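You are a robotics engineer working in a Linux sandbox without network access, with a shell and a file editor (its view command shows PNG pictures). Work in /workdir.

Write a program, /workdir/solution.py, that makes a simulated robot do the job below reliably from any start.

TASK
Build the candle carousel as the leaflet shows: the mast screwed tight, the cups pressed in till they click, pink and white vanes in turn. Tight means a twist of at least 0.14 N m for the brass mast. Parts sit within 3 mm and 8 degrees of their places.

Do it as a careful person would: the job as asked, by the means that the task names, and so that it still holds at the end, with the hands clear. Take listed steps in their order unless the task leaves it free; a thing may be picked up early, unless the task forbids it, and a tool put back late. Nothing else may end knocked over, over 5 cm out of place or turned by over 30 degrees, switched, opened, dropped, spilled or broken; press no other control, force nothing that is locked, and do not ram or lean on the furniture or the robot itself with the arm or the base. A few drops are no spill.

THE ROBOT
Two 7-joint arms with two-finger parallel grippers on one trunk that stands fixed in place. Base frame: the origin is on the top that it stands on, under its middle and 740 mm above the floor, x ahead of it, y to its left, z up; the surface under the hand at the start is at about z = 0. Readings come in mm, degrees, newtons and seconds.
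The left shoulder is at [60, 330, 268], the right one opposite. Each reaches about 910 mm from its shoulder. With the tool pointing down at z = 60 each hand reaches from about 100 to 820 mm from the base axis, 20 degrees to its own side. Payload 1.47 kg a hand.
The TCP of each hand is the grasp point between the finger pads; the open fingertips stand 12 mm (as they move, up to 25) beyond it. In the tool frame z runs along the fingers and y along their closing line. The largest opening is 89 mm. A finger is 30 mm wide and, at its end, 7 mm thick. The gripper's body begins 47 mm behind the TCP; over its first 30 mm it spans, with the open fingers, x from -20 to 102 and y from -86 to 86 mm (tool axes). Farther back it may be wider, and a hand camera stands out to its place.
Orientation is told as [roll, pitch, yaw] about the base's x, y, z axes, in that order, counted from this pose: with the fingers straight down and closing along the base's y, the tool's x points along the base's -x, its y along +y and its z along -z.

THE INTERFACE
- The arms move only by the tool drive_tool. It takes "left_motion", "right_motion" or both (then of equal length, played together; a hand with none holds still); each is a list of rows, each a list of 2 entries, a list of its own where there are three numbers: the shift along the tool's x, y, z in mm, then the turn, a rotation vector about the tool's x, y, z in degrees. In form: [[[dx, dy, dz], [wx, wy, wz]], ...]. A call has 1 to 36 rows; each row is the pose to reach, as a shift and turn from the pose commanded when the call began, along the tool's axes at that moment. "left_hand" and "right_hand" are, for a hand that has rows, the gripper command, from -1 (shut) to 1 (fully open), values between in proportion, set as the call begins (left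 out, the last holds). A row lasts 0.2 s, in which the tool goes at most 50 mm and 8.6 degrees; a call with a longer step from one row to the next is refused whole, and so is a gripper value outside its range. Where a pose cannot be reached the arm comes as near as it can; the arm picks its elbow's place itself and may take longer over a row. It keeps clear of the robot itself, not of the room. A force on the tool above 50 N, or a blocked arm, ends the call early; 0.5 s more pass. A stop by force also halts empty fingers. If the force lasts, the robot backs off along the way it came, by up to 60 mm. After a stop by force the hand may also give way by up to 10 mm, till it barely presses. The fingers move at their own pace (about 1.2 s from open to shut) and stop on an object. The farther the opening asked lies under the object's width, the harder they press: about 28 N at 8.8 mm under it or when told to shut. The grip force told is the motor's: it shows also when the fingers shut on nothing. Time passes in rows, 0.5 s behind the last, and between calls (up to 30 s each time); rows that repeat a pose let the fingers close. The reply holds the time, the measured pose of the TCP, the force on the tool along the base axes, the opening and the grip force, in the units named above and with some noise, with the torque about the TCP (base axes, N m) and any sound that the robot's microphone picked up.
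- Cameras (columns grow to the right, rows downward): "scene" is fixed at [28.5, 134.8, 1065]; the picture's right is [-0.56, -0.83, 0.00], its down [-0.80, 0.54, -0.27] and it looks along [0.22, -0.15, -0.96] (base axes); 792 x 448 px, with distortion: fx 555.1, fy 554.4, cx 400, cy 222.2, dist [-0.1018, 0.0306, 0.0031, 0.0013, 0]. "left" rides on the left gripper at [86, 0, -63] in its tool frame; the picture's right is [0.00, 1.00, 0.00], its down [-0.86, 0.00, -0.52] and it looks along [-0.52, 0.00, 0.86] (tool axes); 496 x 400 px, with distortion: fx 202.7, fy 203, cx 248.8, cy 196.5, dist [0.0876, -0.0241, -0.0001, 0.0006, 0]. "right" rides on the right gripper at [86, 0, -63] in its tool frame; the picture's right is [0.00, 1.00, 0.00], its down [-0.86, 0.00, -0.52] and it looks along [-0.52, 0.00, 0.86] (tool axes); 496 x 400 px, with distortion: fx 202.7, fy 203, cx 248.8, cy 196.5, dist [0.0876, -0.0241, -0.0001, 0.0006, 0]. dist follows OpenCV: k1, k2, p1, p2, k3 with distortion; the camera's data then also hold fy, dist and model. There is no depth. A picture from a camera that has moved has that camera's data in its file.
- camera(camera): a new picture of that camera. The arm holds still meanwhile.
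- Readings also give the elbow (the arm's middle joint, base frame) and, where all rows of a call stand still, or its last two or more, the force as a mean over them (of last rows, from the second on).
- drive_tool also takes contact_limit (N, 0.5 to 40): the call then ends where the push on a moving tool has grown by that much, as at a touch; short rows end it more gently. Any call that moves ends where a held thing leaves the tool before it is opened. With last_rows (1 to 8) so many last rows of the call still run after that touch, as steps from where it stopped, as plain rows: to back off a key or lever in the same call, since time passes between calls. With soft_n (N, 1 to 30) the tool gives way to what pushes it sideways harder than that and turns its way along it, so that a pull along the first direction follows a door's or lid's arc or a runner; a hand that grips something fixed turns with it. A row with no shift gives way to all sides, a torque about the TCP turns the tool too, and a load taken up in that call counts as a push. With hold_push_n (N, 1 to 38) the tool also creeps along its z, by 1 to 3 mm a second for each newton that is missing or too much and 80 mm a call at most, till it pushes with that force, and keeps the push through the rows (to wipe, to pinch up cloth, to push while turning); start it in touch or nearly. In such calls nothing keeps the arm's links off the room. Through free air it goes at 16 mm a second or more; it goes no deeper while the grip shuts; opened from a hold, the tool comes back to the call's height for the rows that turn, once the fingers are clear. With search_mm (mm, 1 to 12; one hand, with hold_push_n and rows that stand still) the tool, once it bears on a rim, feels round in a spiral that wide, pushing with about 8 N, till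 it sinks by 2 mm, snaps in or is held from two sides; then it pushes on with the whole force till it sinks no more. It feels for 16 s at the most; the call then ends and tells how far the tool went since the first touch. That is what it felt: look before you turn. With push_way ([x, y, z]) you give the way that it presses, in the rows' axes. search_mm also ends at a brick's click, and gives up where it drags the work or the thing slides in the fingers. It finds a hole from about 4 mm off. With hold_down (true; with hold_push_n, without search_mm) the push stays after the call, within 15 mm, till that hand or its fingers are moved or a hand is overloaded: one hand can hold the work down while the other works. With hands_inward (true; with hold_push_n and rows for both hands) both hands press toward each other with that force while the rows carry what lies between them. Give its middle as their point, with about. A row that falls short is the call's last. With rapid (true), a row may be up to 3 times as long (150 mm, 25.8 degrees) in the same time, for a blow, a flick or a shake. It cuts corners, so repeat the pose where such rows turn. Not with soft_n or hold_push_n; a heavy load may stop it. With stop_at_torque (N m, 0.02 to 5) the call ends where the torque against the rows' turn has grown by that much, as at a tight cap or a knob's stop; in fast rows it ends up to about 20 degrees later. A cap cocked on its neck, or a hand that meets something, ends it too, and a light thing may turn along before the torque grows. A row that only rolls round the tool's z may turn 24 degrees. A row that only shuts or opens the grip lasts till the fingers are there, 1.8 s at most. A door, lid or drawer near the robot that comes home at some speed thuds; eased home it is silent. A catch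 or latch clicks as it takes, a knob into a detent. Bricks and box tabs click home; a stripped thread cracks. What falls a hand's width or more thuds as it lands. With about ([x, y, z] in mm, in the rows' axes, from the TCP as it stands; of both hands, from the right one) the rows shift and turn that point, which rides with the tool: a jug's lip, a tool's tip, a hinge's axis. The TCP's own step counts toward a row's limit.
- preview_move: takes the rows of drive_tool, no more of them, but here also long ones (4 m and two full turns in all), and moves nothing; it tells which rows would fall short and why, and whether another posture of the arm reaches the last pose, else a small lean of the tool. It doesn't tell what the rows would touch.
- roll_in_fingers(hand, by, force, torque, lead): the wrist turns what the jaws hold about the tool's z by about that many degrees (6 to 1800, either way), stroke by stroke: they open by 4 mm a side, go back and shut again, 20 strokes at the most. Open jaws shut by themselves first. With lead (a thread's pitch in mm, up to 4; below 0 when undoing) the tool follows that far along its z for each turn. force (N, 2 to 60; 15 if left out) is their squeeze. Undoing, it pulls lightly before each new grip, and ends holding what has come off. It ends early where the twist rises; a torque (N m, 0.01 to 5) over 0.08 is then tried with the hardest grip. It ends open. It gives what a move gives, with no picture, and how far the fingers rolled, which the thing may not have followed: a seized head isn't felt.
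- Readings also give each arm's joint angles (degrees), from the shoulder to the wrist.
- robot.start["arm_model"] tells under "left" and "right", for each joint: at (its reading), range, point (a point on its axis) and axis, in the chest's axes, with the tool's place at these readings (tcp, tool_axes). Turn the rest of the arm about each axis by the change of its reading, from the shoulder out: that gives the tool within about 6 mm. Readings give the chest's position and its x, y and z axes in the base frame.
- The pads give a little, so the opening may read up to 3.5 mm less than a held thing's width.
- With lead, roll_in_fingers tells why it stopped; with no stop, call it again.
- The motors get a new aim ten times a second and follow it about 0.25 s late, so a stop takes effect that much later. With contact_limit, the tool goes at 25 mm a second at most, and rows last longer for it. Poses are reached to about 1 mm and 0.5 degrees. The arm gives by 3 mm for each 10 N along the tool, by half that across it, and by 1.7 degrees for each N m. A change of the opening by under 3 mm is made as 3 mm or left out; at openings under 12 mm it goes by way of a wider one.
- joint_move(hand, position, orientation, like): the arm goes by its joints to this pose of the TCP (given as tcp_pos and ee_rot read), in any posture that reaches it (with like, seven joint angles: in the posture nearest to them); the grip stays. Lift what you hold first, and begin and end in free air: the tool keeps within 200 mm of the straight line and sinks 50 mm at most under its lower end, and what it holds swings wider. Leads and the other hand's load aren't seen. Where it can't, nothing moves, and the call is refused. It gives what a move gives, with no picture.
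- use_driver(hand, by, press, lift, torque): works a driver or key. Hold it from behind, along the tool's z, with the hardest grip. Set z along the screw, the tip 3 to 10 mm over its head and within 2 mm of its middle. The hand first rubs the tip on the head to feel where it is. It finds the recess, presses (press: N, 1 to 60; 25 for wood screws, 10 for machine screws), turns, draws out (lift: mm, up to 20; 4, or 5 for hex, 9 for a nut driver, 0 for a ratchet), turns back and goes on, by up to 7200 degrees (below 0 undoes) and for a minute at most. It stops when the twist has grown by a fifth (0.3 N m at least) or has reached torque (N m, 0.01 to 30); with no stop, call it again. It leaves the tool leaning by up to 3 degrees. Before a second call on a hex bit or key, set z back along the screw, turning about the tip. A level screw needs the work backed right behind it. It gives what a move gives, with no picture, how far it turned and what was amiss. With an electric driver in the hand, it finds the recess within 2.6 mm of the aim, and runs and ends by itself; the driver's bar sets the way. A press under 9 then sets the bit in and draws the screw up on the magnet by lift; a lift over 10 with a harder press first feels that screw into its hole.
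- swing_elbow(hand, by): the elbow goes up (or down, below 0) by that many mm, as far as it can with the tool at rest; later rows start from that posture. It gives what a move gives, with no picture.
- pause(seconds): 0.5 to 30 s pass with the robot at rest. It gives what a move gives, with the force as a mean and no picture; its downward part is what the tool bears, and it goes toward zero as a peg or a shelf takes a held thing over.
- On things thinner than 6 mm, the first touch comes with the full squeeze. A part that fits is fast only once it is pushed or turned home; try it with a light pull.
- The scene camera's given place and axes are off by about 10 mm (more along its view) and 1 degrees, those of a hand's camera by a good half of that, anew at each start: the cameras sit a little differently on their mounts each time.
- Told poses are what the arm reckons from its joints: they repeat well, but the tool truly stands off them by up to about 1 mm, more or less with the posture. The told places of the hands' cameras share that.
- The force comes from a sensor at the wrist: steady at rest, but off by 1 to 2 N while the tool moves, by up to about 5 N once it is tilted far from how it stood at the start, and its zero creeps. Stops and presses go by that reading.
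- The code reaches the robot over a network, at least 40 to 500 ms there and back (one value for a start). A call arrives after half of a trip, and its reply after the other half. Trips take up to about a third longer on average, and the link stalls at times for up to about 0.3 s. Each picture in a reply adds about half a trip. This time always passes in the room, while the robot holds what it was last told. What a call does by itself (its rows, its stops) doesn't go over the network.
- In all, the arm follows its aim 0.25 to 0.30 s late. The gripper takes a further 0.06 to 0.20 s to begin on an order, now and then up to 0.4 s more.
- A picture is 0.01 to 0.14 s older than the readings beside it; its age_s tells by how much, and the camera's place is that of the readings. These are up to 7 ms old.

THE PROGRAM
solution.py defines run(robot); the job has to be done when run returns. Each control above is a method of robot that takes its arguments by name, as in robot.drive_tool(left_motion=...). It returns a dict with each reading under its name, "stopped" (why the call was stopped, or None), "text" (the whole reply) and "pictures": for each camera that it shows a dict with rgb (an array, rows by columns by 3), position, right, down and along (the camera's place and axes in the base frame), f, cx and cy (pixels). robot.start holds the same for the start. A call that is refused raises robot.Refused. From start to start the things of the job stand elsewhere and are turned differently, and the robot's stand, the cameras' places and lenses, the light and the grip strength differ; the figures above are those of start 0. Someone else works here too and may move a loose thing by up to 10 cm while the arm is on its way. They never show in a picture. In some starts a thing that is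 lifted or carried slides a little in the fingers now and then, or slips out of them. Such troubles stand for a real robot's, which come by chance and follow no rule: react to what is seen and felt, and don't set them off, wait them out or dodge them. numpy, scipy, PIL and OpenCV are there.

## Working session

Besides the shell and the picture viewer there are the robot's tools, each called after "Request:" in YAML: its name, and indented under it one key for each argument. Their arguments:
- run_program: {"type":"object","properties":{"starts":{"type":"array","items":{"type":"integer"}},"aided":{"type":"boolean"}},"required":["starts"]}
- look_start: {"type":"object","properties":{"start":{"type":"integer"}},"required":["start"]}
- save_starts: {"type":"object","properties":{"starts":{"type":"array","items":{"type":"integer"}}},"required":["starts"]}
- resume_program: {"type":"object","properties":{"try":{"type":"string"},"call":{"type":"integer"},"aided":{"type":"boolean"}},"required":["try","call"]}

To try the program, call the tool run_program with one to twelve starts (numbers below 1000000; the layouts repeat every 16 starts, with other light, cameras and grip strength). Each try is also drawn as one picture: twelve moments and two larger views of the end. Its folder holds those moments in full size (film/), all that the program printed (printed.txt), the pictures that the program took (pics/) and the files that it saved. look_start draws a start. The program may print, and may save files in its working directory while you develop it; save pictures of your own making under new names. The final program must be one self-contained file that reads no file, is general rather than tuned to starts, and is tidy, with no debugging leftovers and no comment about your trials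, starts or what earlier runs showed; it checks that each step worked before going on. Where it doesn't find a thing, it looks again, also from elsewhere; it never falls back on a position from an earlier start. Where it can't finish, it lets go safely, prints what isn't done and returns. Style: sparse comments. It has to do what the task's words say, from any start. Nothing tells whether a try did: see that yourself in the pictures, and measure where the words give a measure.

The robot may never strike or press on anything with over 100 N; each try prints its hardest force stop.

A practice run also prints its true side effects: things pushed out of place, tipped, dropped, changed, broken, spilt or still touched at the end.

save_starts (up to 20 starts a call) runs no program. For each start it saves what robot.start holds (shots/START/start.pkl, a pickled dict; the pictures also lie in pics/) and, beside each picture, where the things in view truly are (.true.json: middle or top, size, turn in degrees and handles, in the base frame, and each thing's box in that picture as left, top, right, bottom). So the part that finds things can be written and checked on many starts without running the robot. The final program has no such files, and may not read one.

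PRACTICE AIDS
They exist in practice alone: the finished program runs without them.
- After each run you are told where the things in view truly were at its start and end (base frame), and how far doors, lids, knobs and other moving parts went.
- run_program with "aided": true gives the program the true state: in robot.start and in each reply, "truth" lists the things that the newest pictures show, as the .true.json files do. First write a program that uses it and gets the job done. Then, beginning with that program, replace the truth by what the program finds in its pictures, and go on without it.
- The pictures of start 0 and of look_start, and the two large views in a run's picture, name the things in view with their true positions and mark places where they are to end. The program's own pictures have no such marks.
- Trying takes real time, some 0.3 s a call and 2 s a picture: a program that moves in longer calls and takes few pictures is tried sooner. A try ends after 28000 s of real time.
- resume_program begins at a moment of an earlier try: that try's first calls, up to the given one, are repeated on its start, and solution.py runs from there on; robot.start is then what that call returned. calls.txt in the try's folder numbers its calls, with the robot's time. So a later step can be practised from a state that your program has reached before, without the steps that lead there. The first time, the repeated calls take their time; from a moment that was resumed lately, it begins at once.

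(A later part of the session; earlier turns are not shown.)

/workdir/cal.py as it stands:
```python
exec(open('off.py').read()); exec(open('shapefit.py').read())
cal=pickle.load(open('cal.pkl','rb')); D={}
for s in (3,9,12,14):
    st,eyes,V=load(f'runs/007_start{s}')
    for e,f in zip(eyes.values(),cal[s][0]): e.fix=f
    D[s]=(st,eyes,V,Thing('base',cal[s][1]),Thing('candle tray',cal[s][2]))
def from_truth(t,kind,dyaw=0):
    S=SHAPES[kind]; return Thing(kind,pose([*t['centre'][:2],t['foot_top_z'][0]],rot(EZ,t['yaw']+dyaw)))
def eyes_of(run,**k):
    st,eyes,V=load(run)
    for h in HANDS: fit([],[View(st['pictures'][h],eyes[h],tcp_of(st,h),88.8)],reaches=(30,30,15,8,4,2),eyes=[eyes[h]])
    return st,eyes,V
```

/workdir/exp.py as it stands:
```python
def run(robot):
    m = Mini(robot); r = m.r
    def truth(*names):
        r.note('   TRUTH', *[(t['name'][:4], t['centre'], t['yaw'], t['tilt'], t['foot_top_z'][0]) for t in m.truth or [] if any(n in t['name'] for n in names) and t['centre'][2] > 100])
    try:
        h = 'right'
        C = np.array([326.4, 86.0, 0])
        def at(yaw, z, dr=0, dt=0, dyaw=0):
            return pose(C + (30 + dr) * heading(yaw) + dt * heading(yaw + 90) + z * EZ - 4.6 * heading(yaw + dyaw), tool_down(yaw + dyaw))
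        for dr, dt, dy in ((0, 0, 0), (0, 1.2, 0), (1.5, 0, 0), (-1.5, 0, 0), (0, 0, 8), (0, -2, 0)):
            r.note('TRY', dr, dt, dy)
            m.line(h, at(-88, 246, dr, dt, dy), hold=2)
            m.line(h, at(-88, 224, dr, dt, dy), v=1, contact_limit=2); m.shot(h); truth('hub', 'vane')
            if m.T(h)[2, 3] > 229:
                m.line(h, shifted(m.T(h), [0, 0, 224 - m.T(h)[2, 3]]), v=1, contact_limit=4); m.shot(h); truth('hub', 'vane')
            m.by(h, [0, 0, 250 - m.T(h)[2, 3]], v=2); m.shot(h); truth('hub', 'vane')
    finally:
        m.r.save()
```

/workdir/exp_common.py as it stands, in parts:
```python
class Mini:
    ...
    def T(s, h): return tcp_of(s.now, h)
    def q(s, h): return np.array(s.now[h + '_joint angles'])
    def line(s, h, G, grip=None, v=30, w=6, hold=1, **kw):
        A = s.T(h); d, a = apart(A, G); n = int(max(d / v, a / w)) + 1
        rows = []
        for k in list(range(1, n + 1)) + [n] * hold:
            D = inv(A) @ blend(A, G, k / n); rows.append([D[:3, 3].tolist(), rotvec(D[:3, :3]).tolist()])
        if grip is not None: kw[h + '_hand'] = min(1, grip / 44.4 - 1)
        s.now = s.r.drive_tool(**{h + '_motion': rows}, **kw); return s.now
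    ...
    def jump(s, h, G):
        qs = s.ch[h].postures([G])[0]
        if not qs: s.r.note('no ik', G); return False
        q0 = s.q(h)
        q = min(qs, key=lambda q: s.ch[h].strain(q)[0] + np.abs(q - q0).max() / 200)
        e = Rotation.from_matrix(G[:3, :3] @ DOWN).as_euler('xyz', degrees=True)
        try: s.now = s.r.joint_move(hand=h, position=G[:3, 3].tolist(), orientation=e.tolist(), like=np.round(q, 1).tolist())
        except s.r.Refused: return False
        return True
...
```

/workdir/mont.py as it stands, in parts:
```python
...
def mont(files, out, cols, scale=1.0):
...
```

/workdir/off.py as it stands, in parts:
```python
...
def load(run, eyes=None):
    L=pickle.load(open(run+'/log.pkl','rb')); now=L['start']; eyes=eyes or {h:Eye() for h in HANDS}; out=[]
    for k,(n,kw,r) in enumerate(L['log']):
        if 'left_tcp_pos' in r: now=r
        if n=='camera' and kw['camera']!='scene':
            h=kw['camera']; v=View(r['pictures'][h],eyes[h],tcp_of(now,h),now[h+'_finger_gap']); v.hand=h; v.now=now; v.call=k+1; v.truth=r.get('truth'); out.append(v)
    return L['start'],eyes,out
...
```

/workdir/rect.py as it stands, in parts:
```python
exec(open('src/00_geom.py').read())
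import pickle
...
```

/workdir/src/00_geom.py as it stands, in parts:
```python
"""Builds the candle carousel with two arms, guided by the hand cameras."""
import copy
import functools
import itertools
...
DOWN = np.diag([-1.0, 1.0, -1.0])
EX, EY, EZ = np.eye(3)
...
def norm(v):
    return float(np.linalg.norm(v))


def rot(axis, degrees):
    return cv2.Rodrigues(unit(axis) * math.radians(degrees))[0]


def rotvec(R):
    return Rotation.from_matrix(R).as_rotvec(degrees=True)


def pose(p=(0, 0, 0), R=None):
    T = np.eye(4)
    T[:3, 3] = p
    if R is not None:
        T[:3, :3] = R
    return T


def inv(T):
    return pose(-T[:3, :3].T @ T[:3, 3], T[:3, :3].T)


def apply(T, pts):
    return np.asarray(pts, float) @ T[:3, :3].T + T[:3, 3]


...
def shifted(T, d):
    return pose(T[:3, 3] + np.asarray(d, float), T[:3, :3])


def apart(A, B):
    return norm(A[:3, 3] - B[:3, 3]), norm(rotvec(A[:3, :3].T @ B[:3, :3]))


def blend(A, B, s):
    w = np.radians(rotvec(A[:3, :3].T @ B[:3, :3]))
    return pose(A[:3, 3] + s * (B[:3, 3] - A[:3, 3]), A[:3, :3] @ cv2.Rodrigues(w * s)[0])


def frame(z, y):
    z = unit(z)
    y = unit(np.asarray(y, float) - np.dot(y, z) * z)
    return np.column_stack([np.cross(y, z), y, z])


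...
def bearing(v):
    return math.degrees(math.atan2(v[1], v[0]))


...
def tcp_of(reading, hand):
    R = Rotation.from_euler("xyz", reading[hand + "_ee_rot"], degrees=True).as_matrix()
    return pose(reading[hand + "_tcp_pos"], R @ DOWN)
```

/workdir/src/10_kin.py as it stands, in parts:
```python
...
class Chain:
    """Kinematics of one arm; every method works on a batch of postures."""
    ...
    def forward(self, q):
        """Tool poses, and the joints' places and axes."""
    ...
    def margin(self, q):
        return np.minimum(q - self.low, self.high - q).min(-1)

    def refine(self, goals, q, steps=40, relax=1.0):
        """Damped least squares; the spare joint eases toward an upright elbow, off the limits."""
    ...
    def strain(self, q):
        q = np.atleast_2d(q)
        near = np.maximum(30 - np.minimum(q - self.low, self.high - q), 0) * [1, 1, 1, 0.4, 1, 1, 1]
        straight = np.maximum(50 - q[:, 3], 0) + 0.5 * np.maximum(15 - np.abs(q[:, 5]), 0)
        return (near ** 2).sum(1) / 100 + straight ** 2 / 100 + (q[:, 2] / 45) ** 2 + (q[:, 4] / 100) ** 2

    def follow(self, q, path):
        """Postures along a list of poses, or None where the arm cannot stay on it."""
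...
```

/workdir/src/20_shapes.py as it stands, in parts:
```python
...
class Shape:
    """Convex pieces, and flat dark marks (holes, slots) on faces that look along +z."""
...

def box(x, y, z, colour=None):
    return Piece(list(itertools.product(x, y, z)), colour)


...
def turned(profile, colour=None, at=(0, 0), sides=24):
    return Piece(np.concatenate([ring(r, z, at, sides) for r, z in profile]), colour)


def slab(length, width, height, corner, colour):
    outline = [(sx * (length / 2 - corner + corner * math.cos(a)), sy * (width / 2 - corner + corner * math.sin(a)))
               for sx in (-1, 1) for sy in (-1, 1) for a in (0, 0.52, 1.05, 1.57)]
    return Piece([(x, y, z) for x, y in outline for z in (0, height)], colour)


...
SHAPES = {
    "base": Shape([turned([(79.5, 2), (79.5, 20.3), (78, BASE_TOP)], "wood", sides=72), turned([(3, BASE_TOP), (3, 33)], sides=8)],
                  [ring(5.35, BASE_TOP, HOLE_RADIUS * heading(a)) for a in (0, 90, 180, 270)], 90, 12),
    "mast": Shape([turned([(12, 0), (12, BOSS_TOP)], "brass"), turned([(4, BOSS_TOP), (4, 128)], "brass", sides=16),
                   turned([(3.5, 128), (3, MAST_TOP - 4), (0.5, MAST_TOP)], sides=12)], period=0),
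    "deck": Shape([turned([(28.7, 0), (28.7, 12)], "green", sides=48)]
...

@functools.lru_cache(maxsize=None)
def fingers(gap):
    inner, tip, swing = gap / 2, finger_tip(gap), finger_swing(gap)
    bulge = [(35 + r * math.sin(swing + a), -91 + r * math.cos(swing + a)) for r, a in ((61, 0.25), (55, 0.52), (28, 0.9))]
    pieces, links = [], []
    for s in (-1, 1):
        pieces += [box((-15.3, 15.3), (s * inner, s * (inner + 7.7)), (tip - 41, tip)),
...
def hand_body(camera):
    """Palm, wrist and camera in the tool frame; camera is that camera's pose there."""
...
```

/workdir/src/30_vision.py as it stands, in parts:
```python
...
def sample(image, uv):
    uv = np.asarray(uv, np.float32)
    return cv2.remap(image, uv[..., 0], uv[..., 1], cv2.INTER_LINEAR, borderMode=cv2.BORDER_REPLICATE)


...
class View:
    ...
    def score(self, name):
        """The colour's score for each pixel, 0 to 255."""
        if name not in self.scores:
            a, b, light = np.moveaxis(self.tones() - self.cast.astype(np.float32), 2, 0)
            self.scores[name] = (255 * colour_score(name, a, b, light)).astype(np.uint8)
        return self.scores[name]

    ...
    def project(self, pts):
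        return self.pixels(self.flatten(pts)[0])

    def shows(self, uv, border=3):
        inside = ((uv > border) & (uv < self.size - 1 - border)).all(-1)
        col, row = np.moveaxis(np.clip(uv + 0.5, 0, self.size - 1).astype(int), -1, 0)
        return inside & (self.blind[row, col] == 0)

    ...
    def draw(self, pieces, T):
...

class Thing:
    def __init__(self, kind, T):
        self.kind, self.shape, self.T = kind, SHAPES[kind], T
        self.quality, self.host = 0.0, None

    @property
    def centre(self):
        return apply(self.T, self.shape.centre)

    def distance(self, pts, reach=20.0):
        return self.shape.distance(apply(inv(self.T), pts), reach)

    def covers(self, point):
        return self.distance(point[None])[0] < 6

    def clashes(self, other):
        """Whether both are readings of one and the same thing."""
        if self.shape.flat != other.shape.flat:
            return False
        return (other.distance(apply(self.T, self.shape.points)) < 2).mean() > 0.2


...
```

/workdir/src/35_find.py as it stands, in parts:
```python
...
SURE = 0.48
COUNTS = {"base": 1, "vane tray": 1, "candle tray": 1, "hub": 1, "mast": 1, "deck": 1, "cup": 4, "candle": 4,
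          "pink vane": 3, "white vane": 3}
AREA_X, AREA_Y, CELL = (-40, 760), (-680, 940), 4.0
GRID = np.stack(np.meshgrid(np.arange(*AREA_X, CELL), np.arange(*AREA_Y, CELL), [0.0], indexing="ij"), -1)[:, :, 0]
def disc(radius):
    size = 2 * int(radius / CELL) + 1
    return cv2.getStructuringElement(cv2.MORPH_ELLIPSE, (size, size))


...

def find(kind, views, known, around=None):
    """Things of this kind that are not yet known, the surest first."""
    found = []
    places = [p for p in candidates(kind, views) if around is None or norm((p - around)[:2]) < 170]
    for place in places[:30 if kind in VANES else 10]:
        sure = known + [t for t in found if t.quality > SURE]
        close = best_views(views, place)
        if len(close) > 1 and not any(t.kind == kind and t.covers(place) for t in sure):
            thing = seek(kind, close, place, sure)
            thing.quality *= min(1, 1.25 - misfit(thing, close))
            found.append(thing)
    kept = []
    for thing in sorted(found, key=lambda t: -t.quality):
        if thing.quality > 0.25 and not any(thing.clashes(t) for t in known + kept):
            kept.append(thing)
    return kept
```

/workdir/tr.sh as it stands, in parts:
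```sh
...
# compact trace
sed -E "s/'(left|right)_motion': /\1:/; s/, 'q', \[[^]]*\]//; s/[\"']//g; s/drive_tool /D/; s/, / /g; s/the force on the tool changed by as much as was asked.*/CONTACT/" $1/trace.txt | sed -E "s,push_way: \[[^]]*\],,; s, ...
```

```bash
cd /workdir; python - <<'EOF'
p='src/30_vision.py'; s=open(p).read()
a=s.index('class Thing:'); b=s.index('    def covers(self')
s=s[:a]+'''class Thing(Solid):
    def __init__(self, kind, T):
        super().__init__(SHAPES[kind], T)
        self.kind, self.quality, self.host, self.seat = kind, 0.0, None, None

'''+s[b:]
open(p,'w').write(s)
p='src/20_shapes.py'; s=open(p).read()
s=s.replace('''def box(x, y, z''','''class Solid:
    """A shape at a pose."""

    def __init__(self, shape, T):
        self.shape, self.T = shape, T

    @property
    def centre(self):
        return apply(self.T, self.shape.centre)

    def distance(self, pts, reach=20.0):
        return self.shape.distance(apply(inv(self.T), pts), reach)


def box(x, y, z''',1)
s=s.replace('''def slab(''','''@functools.lru_cache(maxsize=None)
def ball(radius):
    return Shape([turned([(radius * math.cos(a), radius * math.sin(a)) for a in (-1.3, -0.65, 0, 0.65, 1.3)], sides=10)])


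def slab(''',1)
open(p,'w').write(s)
p='src/00_geom.py'; s=open(p).read()
s=s.replace('''def apart(''','''def backed(T, distance):
    return shifted(T, -distance * T[:3, 2])


def raised(T, height):
    return shifted(T, EZ * max(height - T[2, 3], 0))


def levelled(T):
    return pose(T[:3, 3], rot(EZ, bearing(T[:3, 0])))


def apart(''',1)
s=s.replace('''def frame(''','''def line(A, B, step, turn):
    distance, angle = apart(A, B)
    count = int(max(distance / step, angle / turn)) + 1
    return [blend(A, B, k / count) for k in range(1, count + 1)]


def frame(''',1)
s=s.replace('import copy\n','import collections\nimport copy\n')
open(p,'w').write(s)
p='src/35_find.py'; s=open(p).read()
s=s.replace('''def find(kind, views, known, around=None):''','''def find(kind, views, known, count, around=None):''')
s=s.replace('''            found.append(thing)
    kept = []''','''            found.append(thing)
            if sum(t.quality > 0.66 for t in found if not any(t.clashes(u) for u in found[:found.index(t)])) >= count:
                break
    kept = []''')
open(p,'w').write(s)
EOF
cat > src/40_room.py <<'EOF'


# ---------------------------------------------------------------- the room

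def clearance(solids, pts, reach):
    out = np.full(len(pts), float(reach))
    low, high = pts.min(0) - reach, pts.max(0) + reach
    for solid in solids:
        centre, radius = solid.centre, solid.shape.radius
        if (centre > low - radius).all() and (centre < high + radius).all():
            near = np.flatnonzero(((pts - centre) ** 2).sum(1) < (radius + reach) ** 2)
            if len(near):
                out[near] = np.minimum(out[near], solid.distance(pts[near], reach))
    return out


class Room:
    """The things that are known, and a height map of all else on the table."""

    SPREADS = np.array([0, 4, 8, 12, 20, 32, 48, 64, 88], np.float32)

    def __init__(self):
        self.things = []
        self.trunk = [Solid(Shape([turned([(38, 0), (38, 900)], sides=12), turned([(62, 0), (62, 20)], sides=12)]), pose())]
        self.tops = np.zeros(GRID.shape[:2] + self.SPREADS.shape, np.float32)
        self.mat = np.zeros(GRID.shape[:2], bool)

    def of_kind(self, *kinds):
        return [t for t in self.things if t.kind in kinds]

    def loose(self, *kinds):
        return [t for t in self.of_kind(*kinds) if t.host is None]

    def carried_by(self, host):
        return [u for t in self.things if t.host is host for u in [t] + self.carried_by(t)]

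    def move(self, thing, T):
        change = T @ inv(thing.T)
        for t in [thing] + self.carried_by(thing):
            t.T = change @ t.T

    def clearance(self, solids, pts, reach):
        cells = np.clip(np.round((pts[:, :2] - GRID[0, 0, :2]) / CELL).astype(int), 0, np.array(GRID.shape[:2]) - 1)
        above = np.minimum(pts[:, 2:] - self.tops[cells[:, 0], cells[:, 1]], self.SPREADS).max(1)
        return np.minimum(above, clearance(solids, pts, reach))

    def map_clutter(self, views):
        """Space is free where some view looks through it onto the mat or a known thing."""
        mats = [cv2.morphologyEx((v.score("mat") > 110).astype(np.uint8), cv2.MORPH_OPEN, np.ones((3, 3))) for v in views]
        known = [cv2.dilate(functools.reduce(np.maximum, [v.draw(t.shape.pieces, t.T) for t in self.things], 0 * mat), np.ones((7, 7)))
                 for v, mat in zip(views, mats)]

        def votes(masks, pts):
            pixels = [v.project(pts) for v in views]
            return sum(v.shows(uv) * sample(mask, uv).astype(int) for v, mask, uv in zip(views, masks, pixels))

        mat = cv2.morphologyEx((votes(mats, GRID) > 1).astype(np.uint8), cv2.MORPH_OPEN, disc(16))
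        self.mat = mat > 0
        if mat.any():
            cv2.fillConvexPoly(mat, cv2.convexHull(cv2.findNonZero(mat)), 1)
        free = [a | b for a, b in zip(mats, known)]
        solid = (votes(free, GRID) == 0) & (np.maximum.accumulate(cv2.erode(mat, disc(8)), 0) > 0)
        solid = cv2.morphologyEx(solid.astype(np.uint8), cv2.MORPH_OPEN, disc(5)) > 0
        # What no view can rule out is taken to rise steeply away from the robot.
        depth = np.cumsum(solid, 0)
        limit = np.minimum(45 + 1.6 * CELL * (depth - np.maximum.accumulate(depth * ~solid, 0)), 260)
        heights = np.zeros(solid.shape, np.float32)
        for z in np.concatenate([np.arange(0, 60, 6), np.arange(60, 260, 14)]):
            cells = np.argwhere(solid & (limit > z))
            if len(cells):
                i, j = np.resize(cells, (len(cells) // 1000 + 1, 1000, 2)).transpose(2, 0, 1)
                hidden = votes(free, GRID[i, j] + z * EZ) == 0
                heights[i[hidden], j[hidden]] = z + (6 if z < 60 else 14)
        self.tops = np.stack([cv2.dilate(heights, disc(r)) for r in self.SPREADS], -1)
EOF
cat > t18.py <<'EOF'
exec(open('cal.py').read())
import os
K=pickle.load(open('known.pkl','rb')) if os.path.exists('known.pkl') else {}
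ims=[]
for s in (3,9,12,14):
    st,eyes,V=D[s][:3]; S=V[:12]
    if s not in K:
        known=[]; t0=time.time()
        for kind in COUNTS: known+=[t for t in find(kind,S,known,COUNTS[kind])[:COUNTS[kind]] if t.quality>SURE]
        K[s]=[(t.kind,t.T) for t in known]; print(s,len(known),time.time()-t0)
    R=Room(); R.things=[Thing(*k) for k in K[s]]; t0=time.time(); R.map_clutter(S); print(time.time()-t0)
    H=R.tops[...,0]; im=cv2.applyColorMap(np.clip(np.sqrt(H/260)*255,0,255).astype(np.uint8),cv2.COLORMAP_JET); im[H==0]=60; im[(H==0)&R.mat]=(40,90,40)
    im=cv2.resize(im,None,fx=2,fy=2,interpolation=0)
    for t in R.things:
        for p in t.shape.pieces:
            u=(apply(t.T,p.vertices)[:,:2]-GRID[0,0,:2])/CELL*2+.5
            cv2.polylines(im,[cv2.convexHull(u[:,::-1].astype(np.int32))],True,(255,255,255),1)
    ims.append(im[::-1,::-1].copy())
pickle.dump(K,open('known.pkl','wb')); mont(ims,'v/a.png',2,1)
EOF
python t18.py
```

```text
3 20 14.51124620437622
0.46210741996765137
9 20 12.760971546173096
0.55002760887146
12 20 14.044520616531372
0.4526040554046631
14 19 17.98312997817993
0.41123414039611816
```

View /workdir/v/a.png

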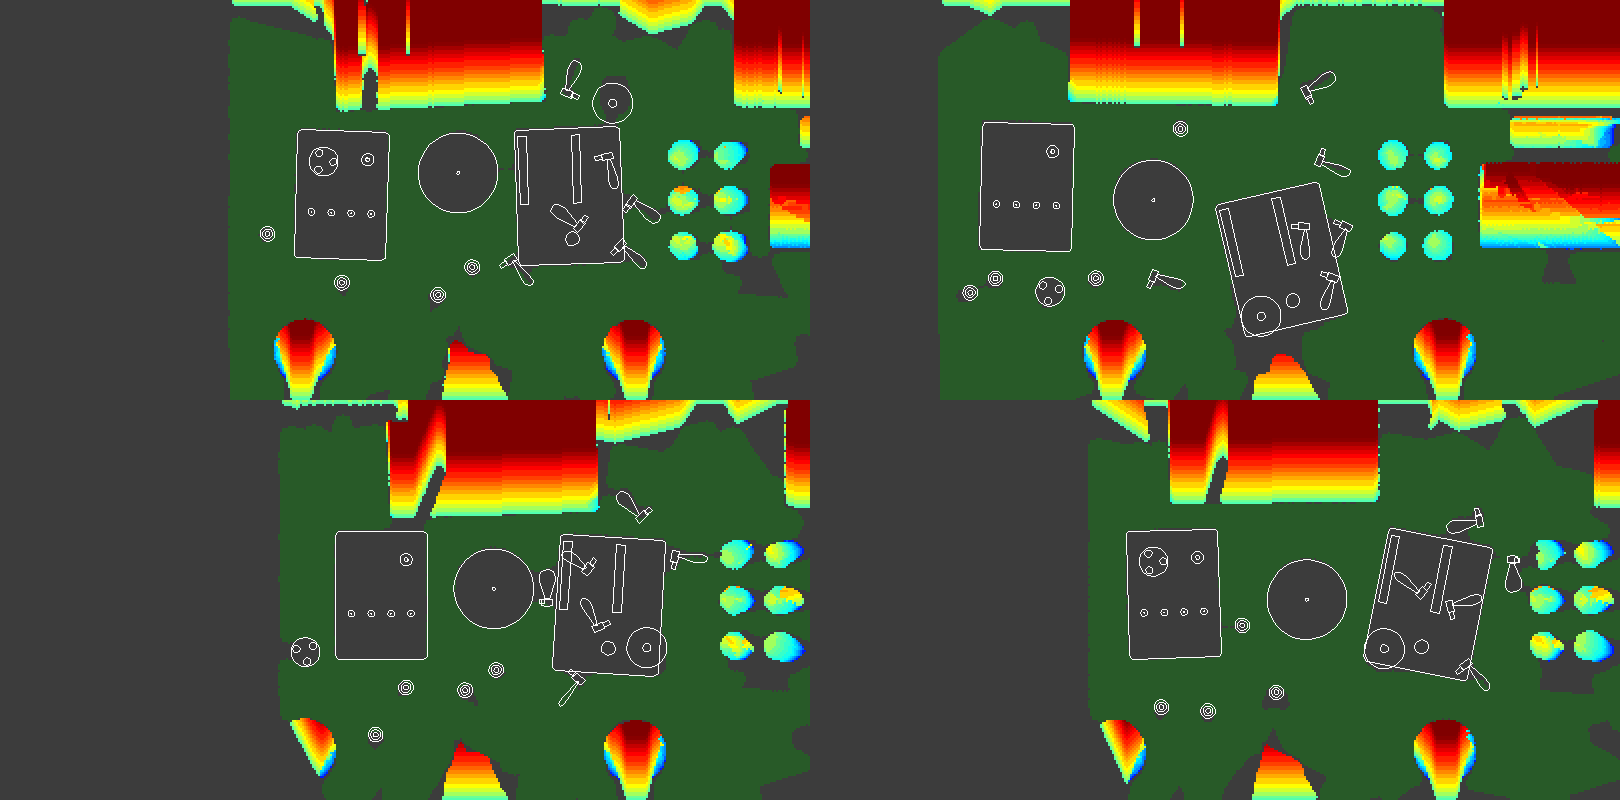

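```bash
cd /workdir; python - <<'EOF'
p='src/40_room.py'; s=open(p).read()
a=s.index('    def map_clutter')
s=s[:a]+'''    def map_clutter(self, views, posts):
        """Space is free where some view looks through it onto the mat, the base or a tray."""
        def votes(masks, pts):
            pixels = [v.project(pts) for v in views]
            return sum(v.shows(uv) * sample(mask, uv).astype(int) for v, mask, uv in zip(views, masks, pixels))

        free = [cv2.morphologyEx((v.score("mat") > 110).astype(np.uint8), cv2.MORPH_OPEN, np.ones((3, 3))) for v in views]
        mat = cv2.morphologyEx((votes(free, GRID) > 1).astype(np.uint8), cv2.MORPH_OPEN, disc(16))
        self.mat = mat > 0
        if mat.any():
            cv2.fillConvexPoly(mat, cv2.convexHull(cv2.findNonZero(mat)), 1)
        for view, mask in zip(views, free):
            for thing in self.of_kind(*FLAT):
                mask |= cv2.dilate(view.draw(thing.shape.pieces, thing.T), np.ones((7, 7)))
        solid = (votes(free, GRID) == 0) & (np.maximum.accumulate(cv2.erode(mat, disc(8)), 0) > 0) & (GRID[..., 0] > 20)
        for post in posts:
            solid &= np.linalg.norm((GRID - post)[..., :2], axis=2) > 85
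        known = np.zeros(solid.shape, np.uint8)
        for thing in self.of_kind(*ROUND, *VANES):
            cv2.fillConvexPoly(known, cv2.convexHull(cell_of(apply(thing.T, thing.shape.points))[:, ::-1].astype(np.int32)), 1)
        solid = cv2.morphologyEx(solid.astype(np.uint8) & (1 - cv2.dilate(known, disc(9))), cv2.MORPH_OPEN, disc(5)) > 0
        # What no view can rule out is taken to rise steeply away from the robot.
        depth = np.cumsum(solid, 0)
        limit = np.minimum(45 + 1.6 * CELL * (depth - np.maximum.accumulate(depth * ~solid, 0)), 260)
        heights = np.zeros(solid.shape, np.float32)
        for z in np.concatenate([np.arange(0, 60, 6), np.arange(60, 260, 14)]):
            cells = np.argwhere(solid & (limit > z))
            if len(cells):
                i, j = np.resize(cells, (len(cells) // 1000 + 1, 1000, 2)).transpose(2, 0, 1)
                hidden = votes(free, GRID[i, j] + z * EZ) == 0
                heights[i[hidden], j[hidden]] = z + (6 if z < 60 else 14)
        self.tops = np.stack([cv2.dilate(heights, disc(r)) for r in self.SPREADS], -1)
'''
s=s.replace('''        cells = np.clip(np.round((pts[:, :2] - GRID[0, 0, :2]) / CELL).astype(int), 0, np.array(GRID.shape[:2]) - 1)
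        above = np.minimum(pts[:, 2:] - self.tops[cells[:, 0], cells[:, 1]], self.SPREADS).max(1)
''','''        above = np.minimum(pts[:, 2:] - self.tops[tuple(cell_of(pts).T)], self.SPREADS).max(1)
''')
s=s.replace('''def clearance(solids''','''def cell_of(pts):
    return np.clip(np.round((pts[:, :2] - GRID[0, 0, :2]) / CELL).astype(int), 0, np.array(GRID.shape[:2]) - 1)


def clearance(solids''',1)
open(p,'w').write(s)
EOF
cat > src/50_arm.py <<'EOF'


# ---------------------------------------------------------------- moving

OPEN = 88.8
STILL = [[0, 0, 0], [0, 0, 0]]
MOUNT = pose([86, 0, -63], frame([-0.52, 0, 0.86], [-0.86, 0, -0.52]))
LINK_RADII = (58, 58, 58, 64, 54, 52, 52, 52, 62, 46)
Choice = collections.namedtuple("Choice", "cost tool grasp goal arm posture", defaults=(None,) * 4)


class Trouble(Exception):
    """A step did not work out."""


class Link:
    """The robot, and its newest readings."""

    def __init__(self, robot):
        self.robot, self.now = robot, robot.start

    def call(self, name, **options):
        try:
            reply = getattr(self.robot, name)(**options)
        except self.robot.Refused as refusal:
            raise Trouble(f"{name} was refused: {refusal}") from refusal
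        if "left_tcp_pos" in reply:
            self.now = reply
        return reply


class Arm:
    def __init__(self, link, room, hand):
        self.link, self.room, self.hand = link, room, hand
        self.side = 1 if hand == "left" else -1
        self.chain, self.eye = Chain(link.now, hand), Eye()
        self.column = Solid(Shape([turned([(64, 0), (64, 330)], sides=12)]), pose(self.chain.shoulder * [1, 1, 0]))
        self.aim, self.partner, self.parked = self.tool, None, False
        self.held, self.grasp, self.grip = None, None, None
        self.first_view = View(link.now["pictures"][hand], self.eye, self.tool, self.gap)
        fit([], [self.first_view], reaches=(30, 30, 15, 8, 4, 2), eyes=[self.eye])
        self.mount = inv(self.tool) @ self.first_view.camera
        self.body = hand_body(self.mount)
        self.cloud = functools.lru_cache(maxsize=None)(self.make_cloud)

    @property
    def tool(self):
        return tcp_of(self.link.now, self.hand)

    @property
    def posture(self):
        return np.array(self.link.now[self.hand + "_joint angles"], float)

    @property
    def gap(self):
        return self.link.now[self.hand + "_finger_gap"]

    @property
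    def commanded(self):
        distance, angle = apart(self.aim, self.tool)
        return blend(self.aim, self.tool, 0.35) if distance < 3 and angle < 2 else self.tool

    def look(self):
        return View(self.link.call("camera", camera=self.hand)["pictures"][self.hand], self.eye, self.tool, self.gap)

    # ---- keeping clear

    def make_cloud(self, gap):
        """Points on the hand, and how much room each needs."""
        parts = [shape.points for shape in fingers(gap) + (self.body,)]
        return np.concatenate(parts), np.repeat([1.0, 3.0, 5.0], [len(p) for p in parts])

    def joints(self, q):
        """Centres of the balls that stand for the links."""
        T, places, axes = (a[0] for a in self.chain.forward(q))
        forearm = axes[4] * np.dot(axes[4], places[3] - places[4])
        return np.array([places[0] + s * (places[2] - places[0]) for s in (0.4, 0.7, 1)] + [places[3]]
                        + [places[4] + s * forearm for s in (0.9, 0.67, 0.45, 0.22, 0)] + [apply(T, [0, 0, -235])])

    def hand_solids(self, T, gap):
        return [Solid(shape, T) for shape in fingers(round(gap)) + (self.body,)]

    def solids(self, T, gap, q):
        return self.hand_solids(T, gap) + [self.column] + [Solid(ball(r), pose(c)) for r, c in zip(LINK_RADII, self.joints(q))]

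    def obstacles(self, skip=(), partner=None):
        other = self.partner
        things = [t for t in self.room.things if t is not self.held and t not in skip]
        return things + self.room.trunk + (other.solids(other.tool, other.gap, other.posture) if partner is None else partner)

    def slack(self, solids, T, gap, q=None, laden=False):
        """The least room that the hand, the links and the load have to spare."""
        pts, need = self.cloud(round(gap))
        spare = [self.room.clearance(solids + [self.column], apply(T, pts), 20) - need]
        if laden:
            spare.append(self.room.clearance(solids, apply(T @ inv(self.grip), self.held.shape.points), 16))
        if q is not None:
            spare.append(self.room.clearance(solids, self.joints(q), 88) - LINK_RADII)
        return min(s.min() for s in spare)

    def least_slack(self, solids, poses, gap):
        least = math.inf
        for T in poses:
            least = min(least, self.slack(solids, T, gap))
            if least < 0:
                break
        return least

    def passable(self, solids, poses, postures):
        """Whether a way keeps a fair margin, apart from where it begins and ends."""
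        def spare(k):
            return self.slack(solids, poses[k], self.gap, postures[k], self.held is not None)
        run = np.cumsum([0] + [np.dot(apart(a, b), [1, 2]) for a, b in zip(poses, poses[1:])])
        need = np.minimum(9, np.minimum(spare(0) + 0.05 * run, spare(-1) + 0.05 * (run[-1] - run))) - 1.5
        return all(spare(k) > need[k] for k in np.argsort(np.arange(len(poses)) % 4, kind="stable"))

    def reachable(self, choices, onward, solids):
        """The choices that the arm reaches and can leave again by onward, the cheapest first."""
        found = [c._replace(cost=c.cost + self.chain.strain(q)[0], arm=self, posture=q)
                 for c, postures in zip(choices, self.chain.postures([c.tool for c in choices])) for q in postures[:2]]
        if found:
            before = np.array([c.posture for c in found])
            after, ok = self.chain.refine(np.array([onward(c.tool) for c in found]), before, steps=14, relax=0.1)
            ok &= (np.abs(after - before).max(1) < 50) & (np.minimum(self.chain.margin(before), self.chain.margin(after)) > 5)
            found = sorted(itertools.compress(found, ok), key=lambda c: c.cost)
        return (c for c in found if (self.room.clearance(solids, self.joints(c.posture), 88) > LINK_RADII).all())

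    # ---- driving

    def act(self, name, **options):
        """Makes a call and checks that the load is still in the fingers."""
        self.parked = False
        reply = self.link.call(name, **options)
        if self.held is not None:
            self.held.T = self.tool @ inv(self.grip)
            if self.gap < 0.6 * self.grasp.width - 0.2:
                lost, self.held = self.held, None
                self.room.things.remove(lost)
                raise Trouble(f"the {lost.kind} left the fingers")
        return reply

    def drive(self, rows, gap=None, **options):
        if gap is not None:
            options[self.hand + "_hand"] = float(np.clip(2 * gap / OPEN - 1, -1, 1))
        return self.act("drive_tool", **{self.hand + "_motion": rows}, **options)

    def move(self, goal, step=35, **options):
        """Goes there in a straight line; tells whether a touch ended the move."""
        poses = line(self.commanded, goal, step, min(7, step))
        for first in range(0, len(poses), 35):
            part, origin = poses[first:first + 35], self.commanded
            rows = [inv(origin) @ T for T in part + part[-1:]]
            self.aim = part[-1]
            stopped = self.drive([[T[:3, 3].tolist(), rotvec(T[:3, :3]).tolist()] for T in rows], **options)["stopped"]
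            if stopped:
                self.aim = self.tool
                if "contact_limit" in options and "as was asked" in stopped:
                    return True
                raise Trouble(f"the {self.hand} arm was stopped: {stopped}")
        if np.dot(apart(self.tool, goal), [1, 1.5]) > 7:
            raise Trouble(f"the {self.hand} arm fell short")
        return False

    def shift(self, d, step=35, **options):
        return self.move(shifted(self.commanded, d), step, **options)

    def set_gap(self, gap):
        if abs(gap - self.gap) > 2.5:
            self.drive([STILL] * 2, gap)

    def press(self, force, rows=6):
        reply = self.drive([STILL] * rows, hold_push_n=force, push_way=(-self.tool[2, :3]).tolist())
        self.aim = self.tool
        return reply

    def swing(self, goal, posture):
        angles = Rotation.from_matrix(goal[:3, :3] @ DOWN).as_euler("xyz", degrees=True)
        self.aim = goal
        self.act("joint_move", hand=self.hand, position=goal[:3, 3].tolist(), orientation=angles.tolist(), like=posture.tolist())

    def trace(self, corners, q):
        """Poses and postures along straight lines, or None where the arm cannot follow."""
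        poses = corners[:1] + [T for a, b in zip(corners, corners[1:]) if apart(a, b) > (0.1, 0) for T in line(a, b, 14, 5)]
        postures = self.chain.follow(q, poses)
        return None if postures is None or (self.chain.margin(postures[1:]) < 1.5).any() else (poses, postures)

    def travel(self, goal, posture=None):
        """Goes there through free air: straight, over the top, or else by the joints."""
        if posture is None:
            posture = next(iter(self.chain.postures([goal])[0]), None)
        start, solids = self.tool, self.obstacles()
        lowest = min(start[2, 3], goal[2, 3])
        for height in [h for h in (140, 200, 270, 340, 400, 470, 540) if h > lowest + 15 and posture is not None] or [lowest]:
            for level in {lowest, height} if height == 140 else [height]:
                pass
EOF
echo
```

```text
(no output)
```

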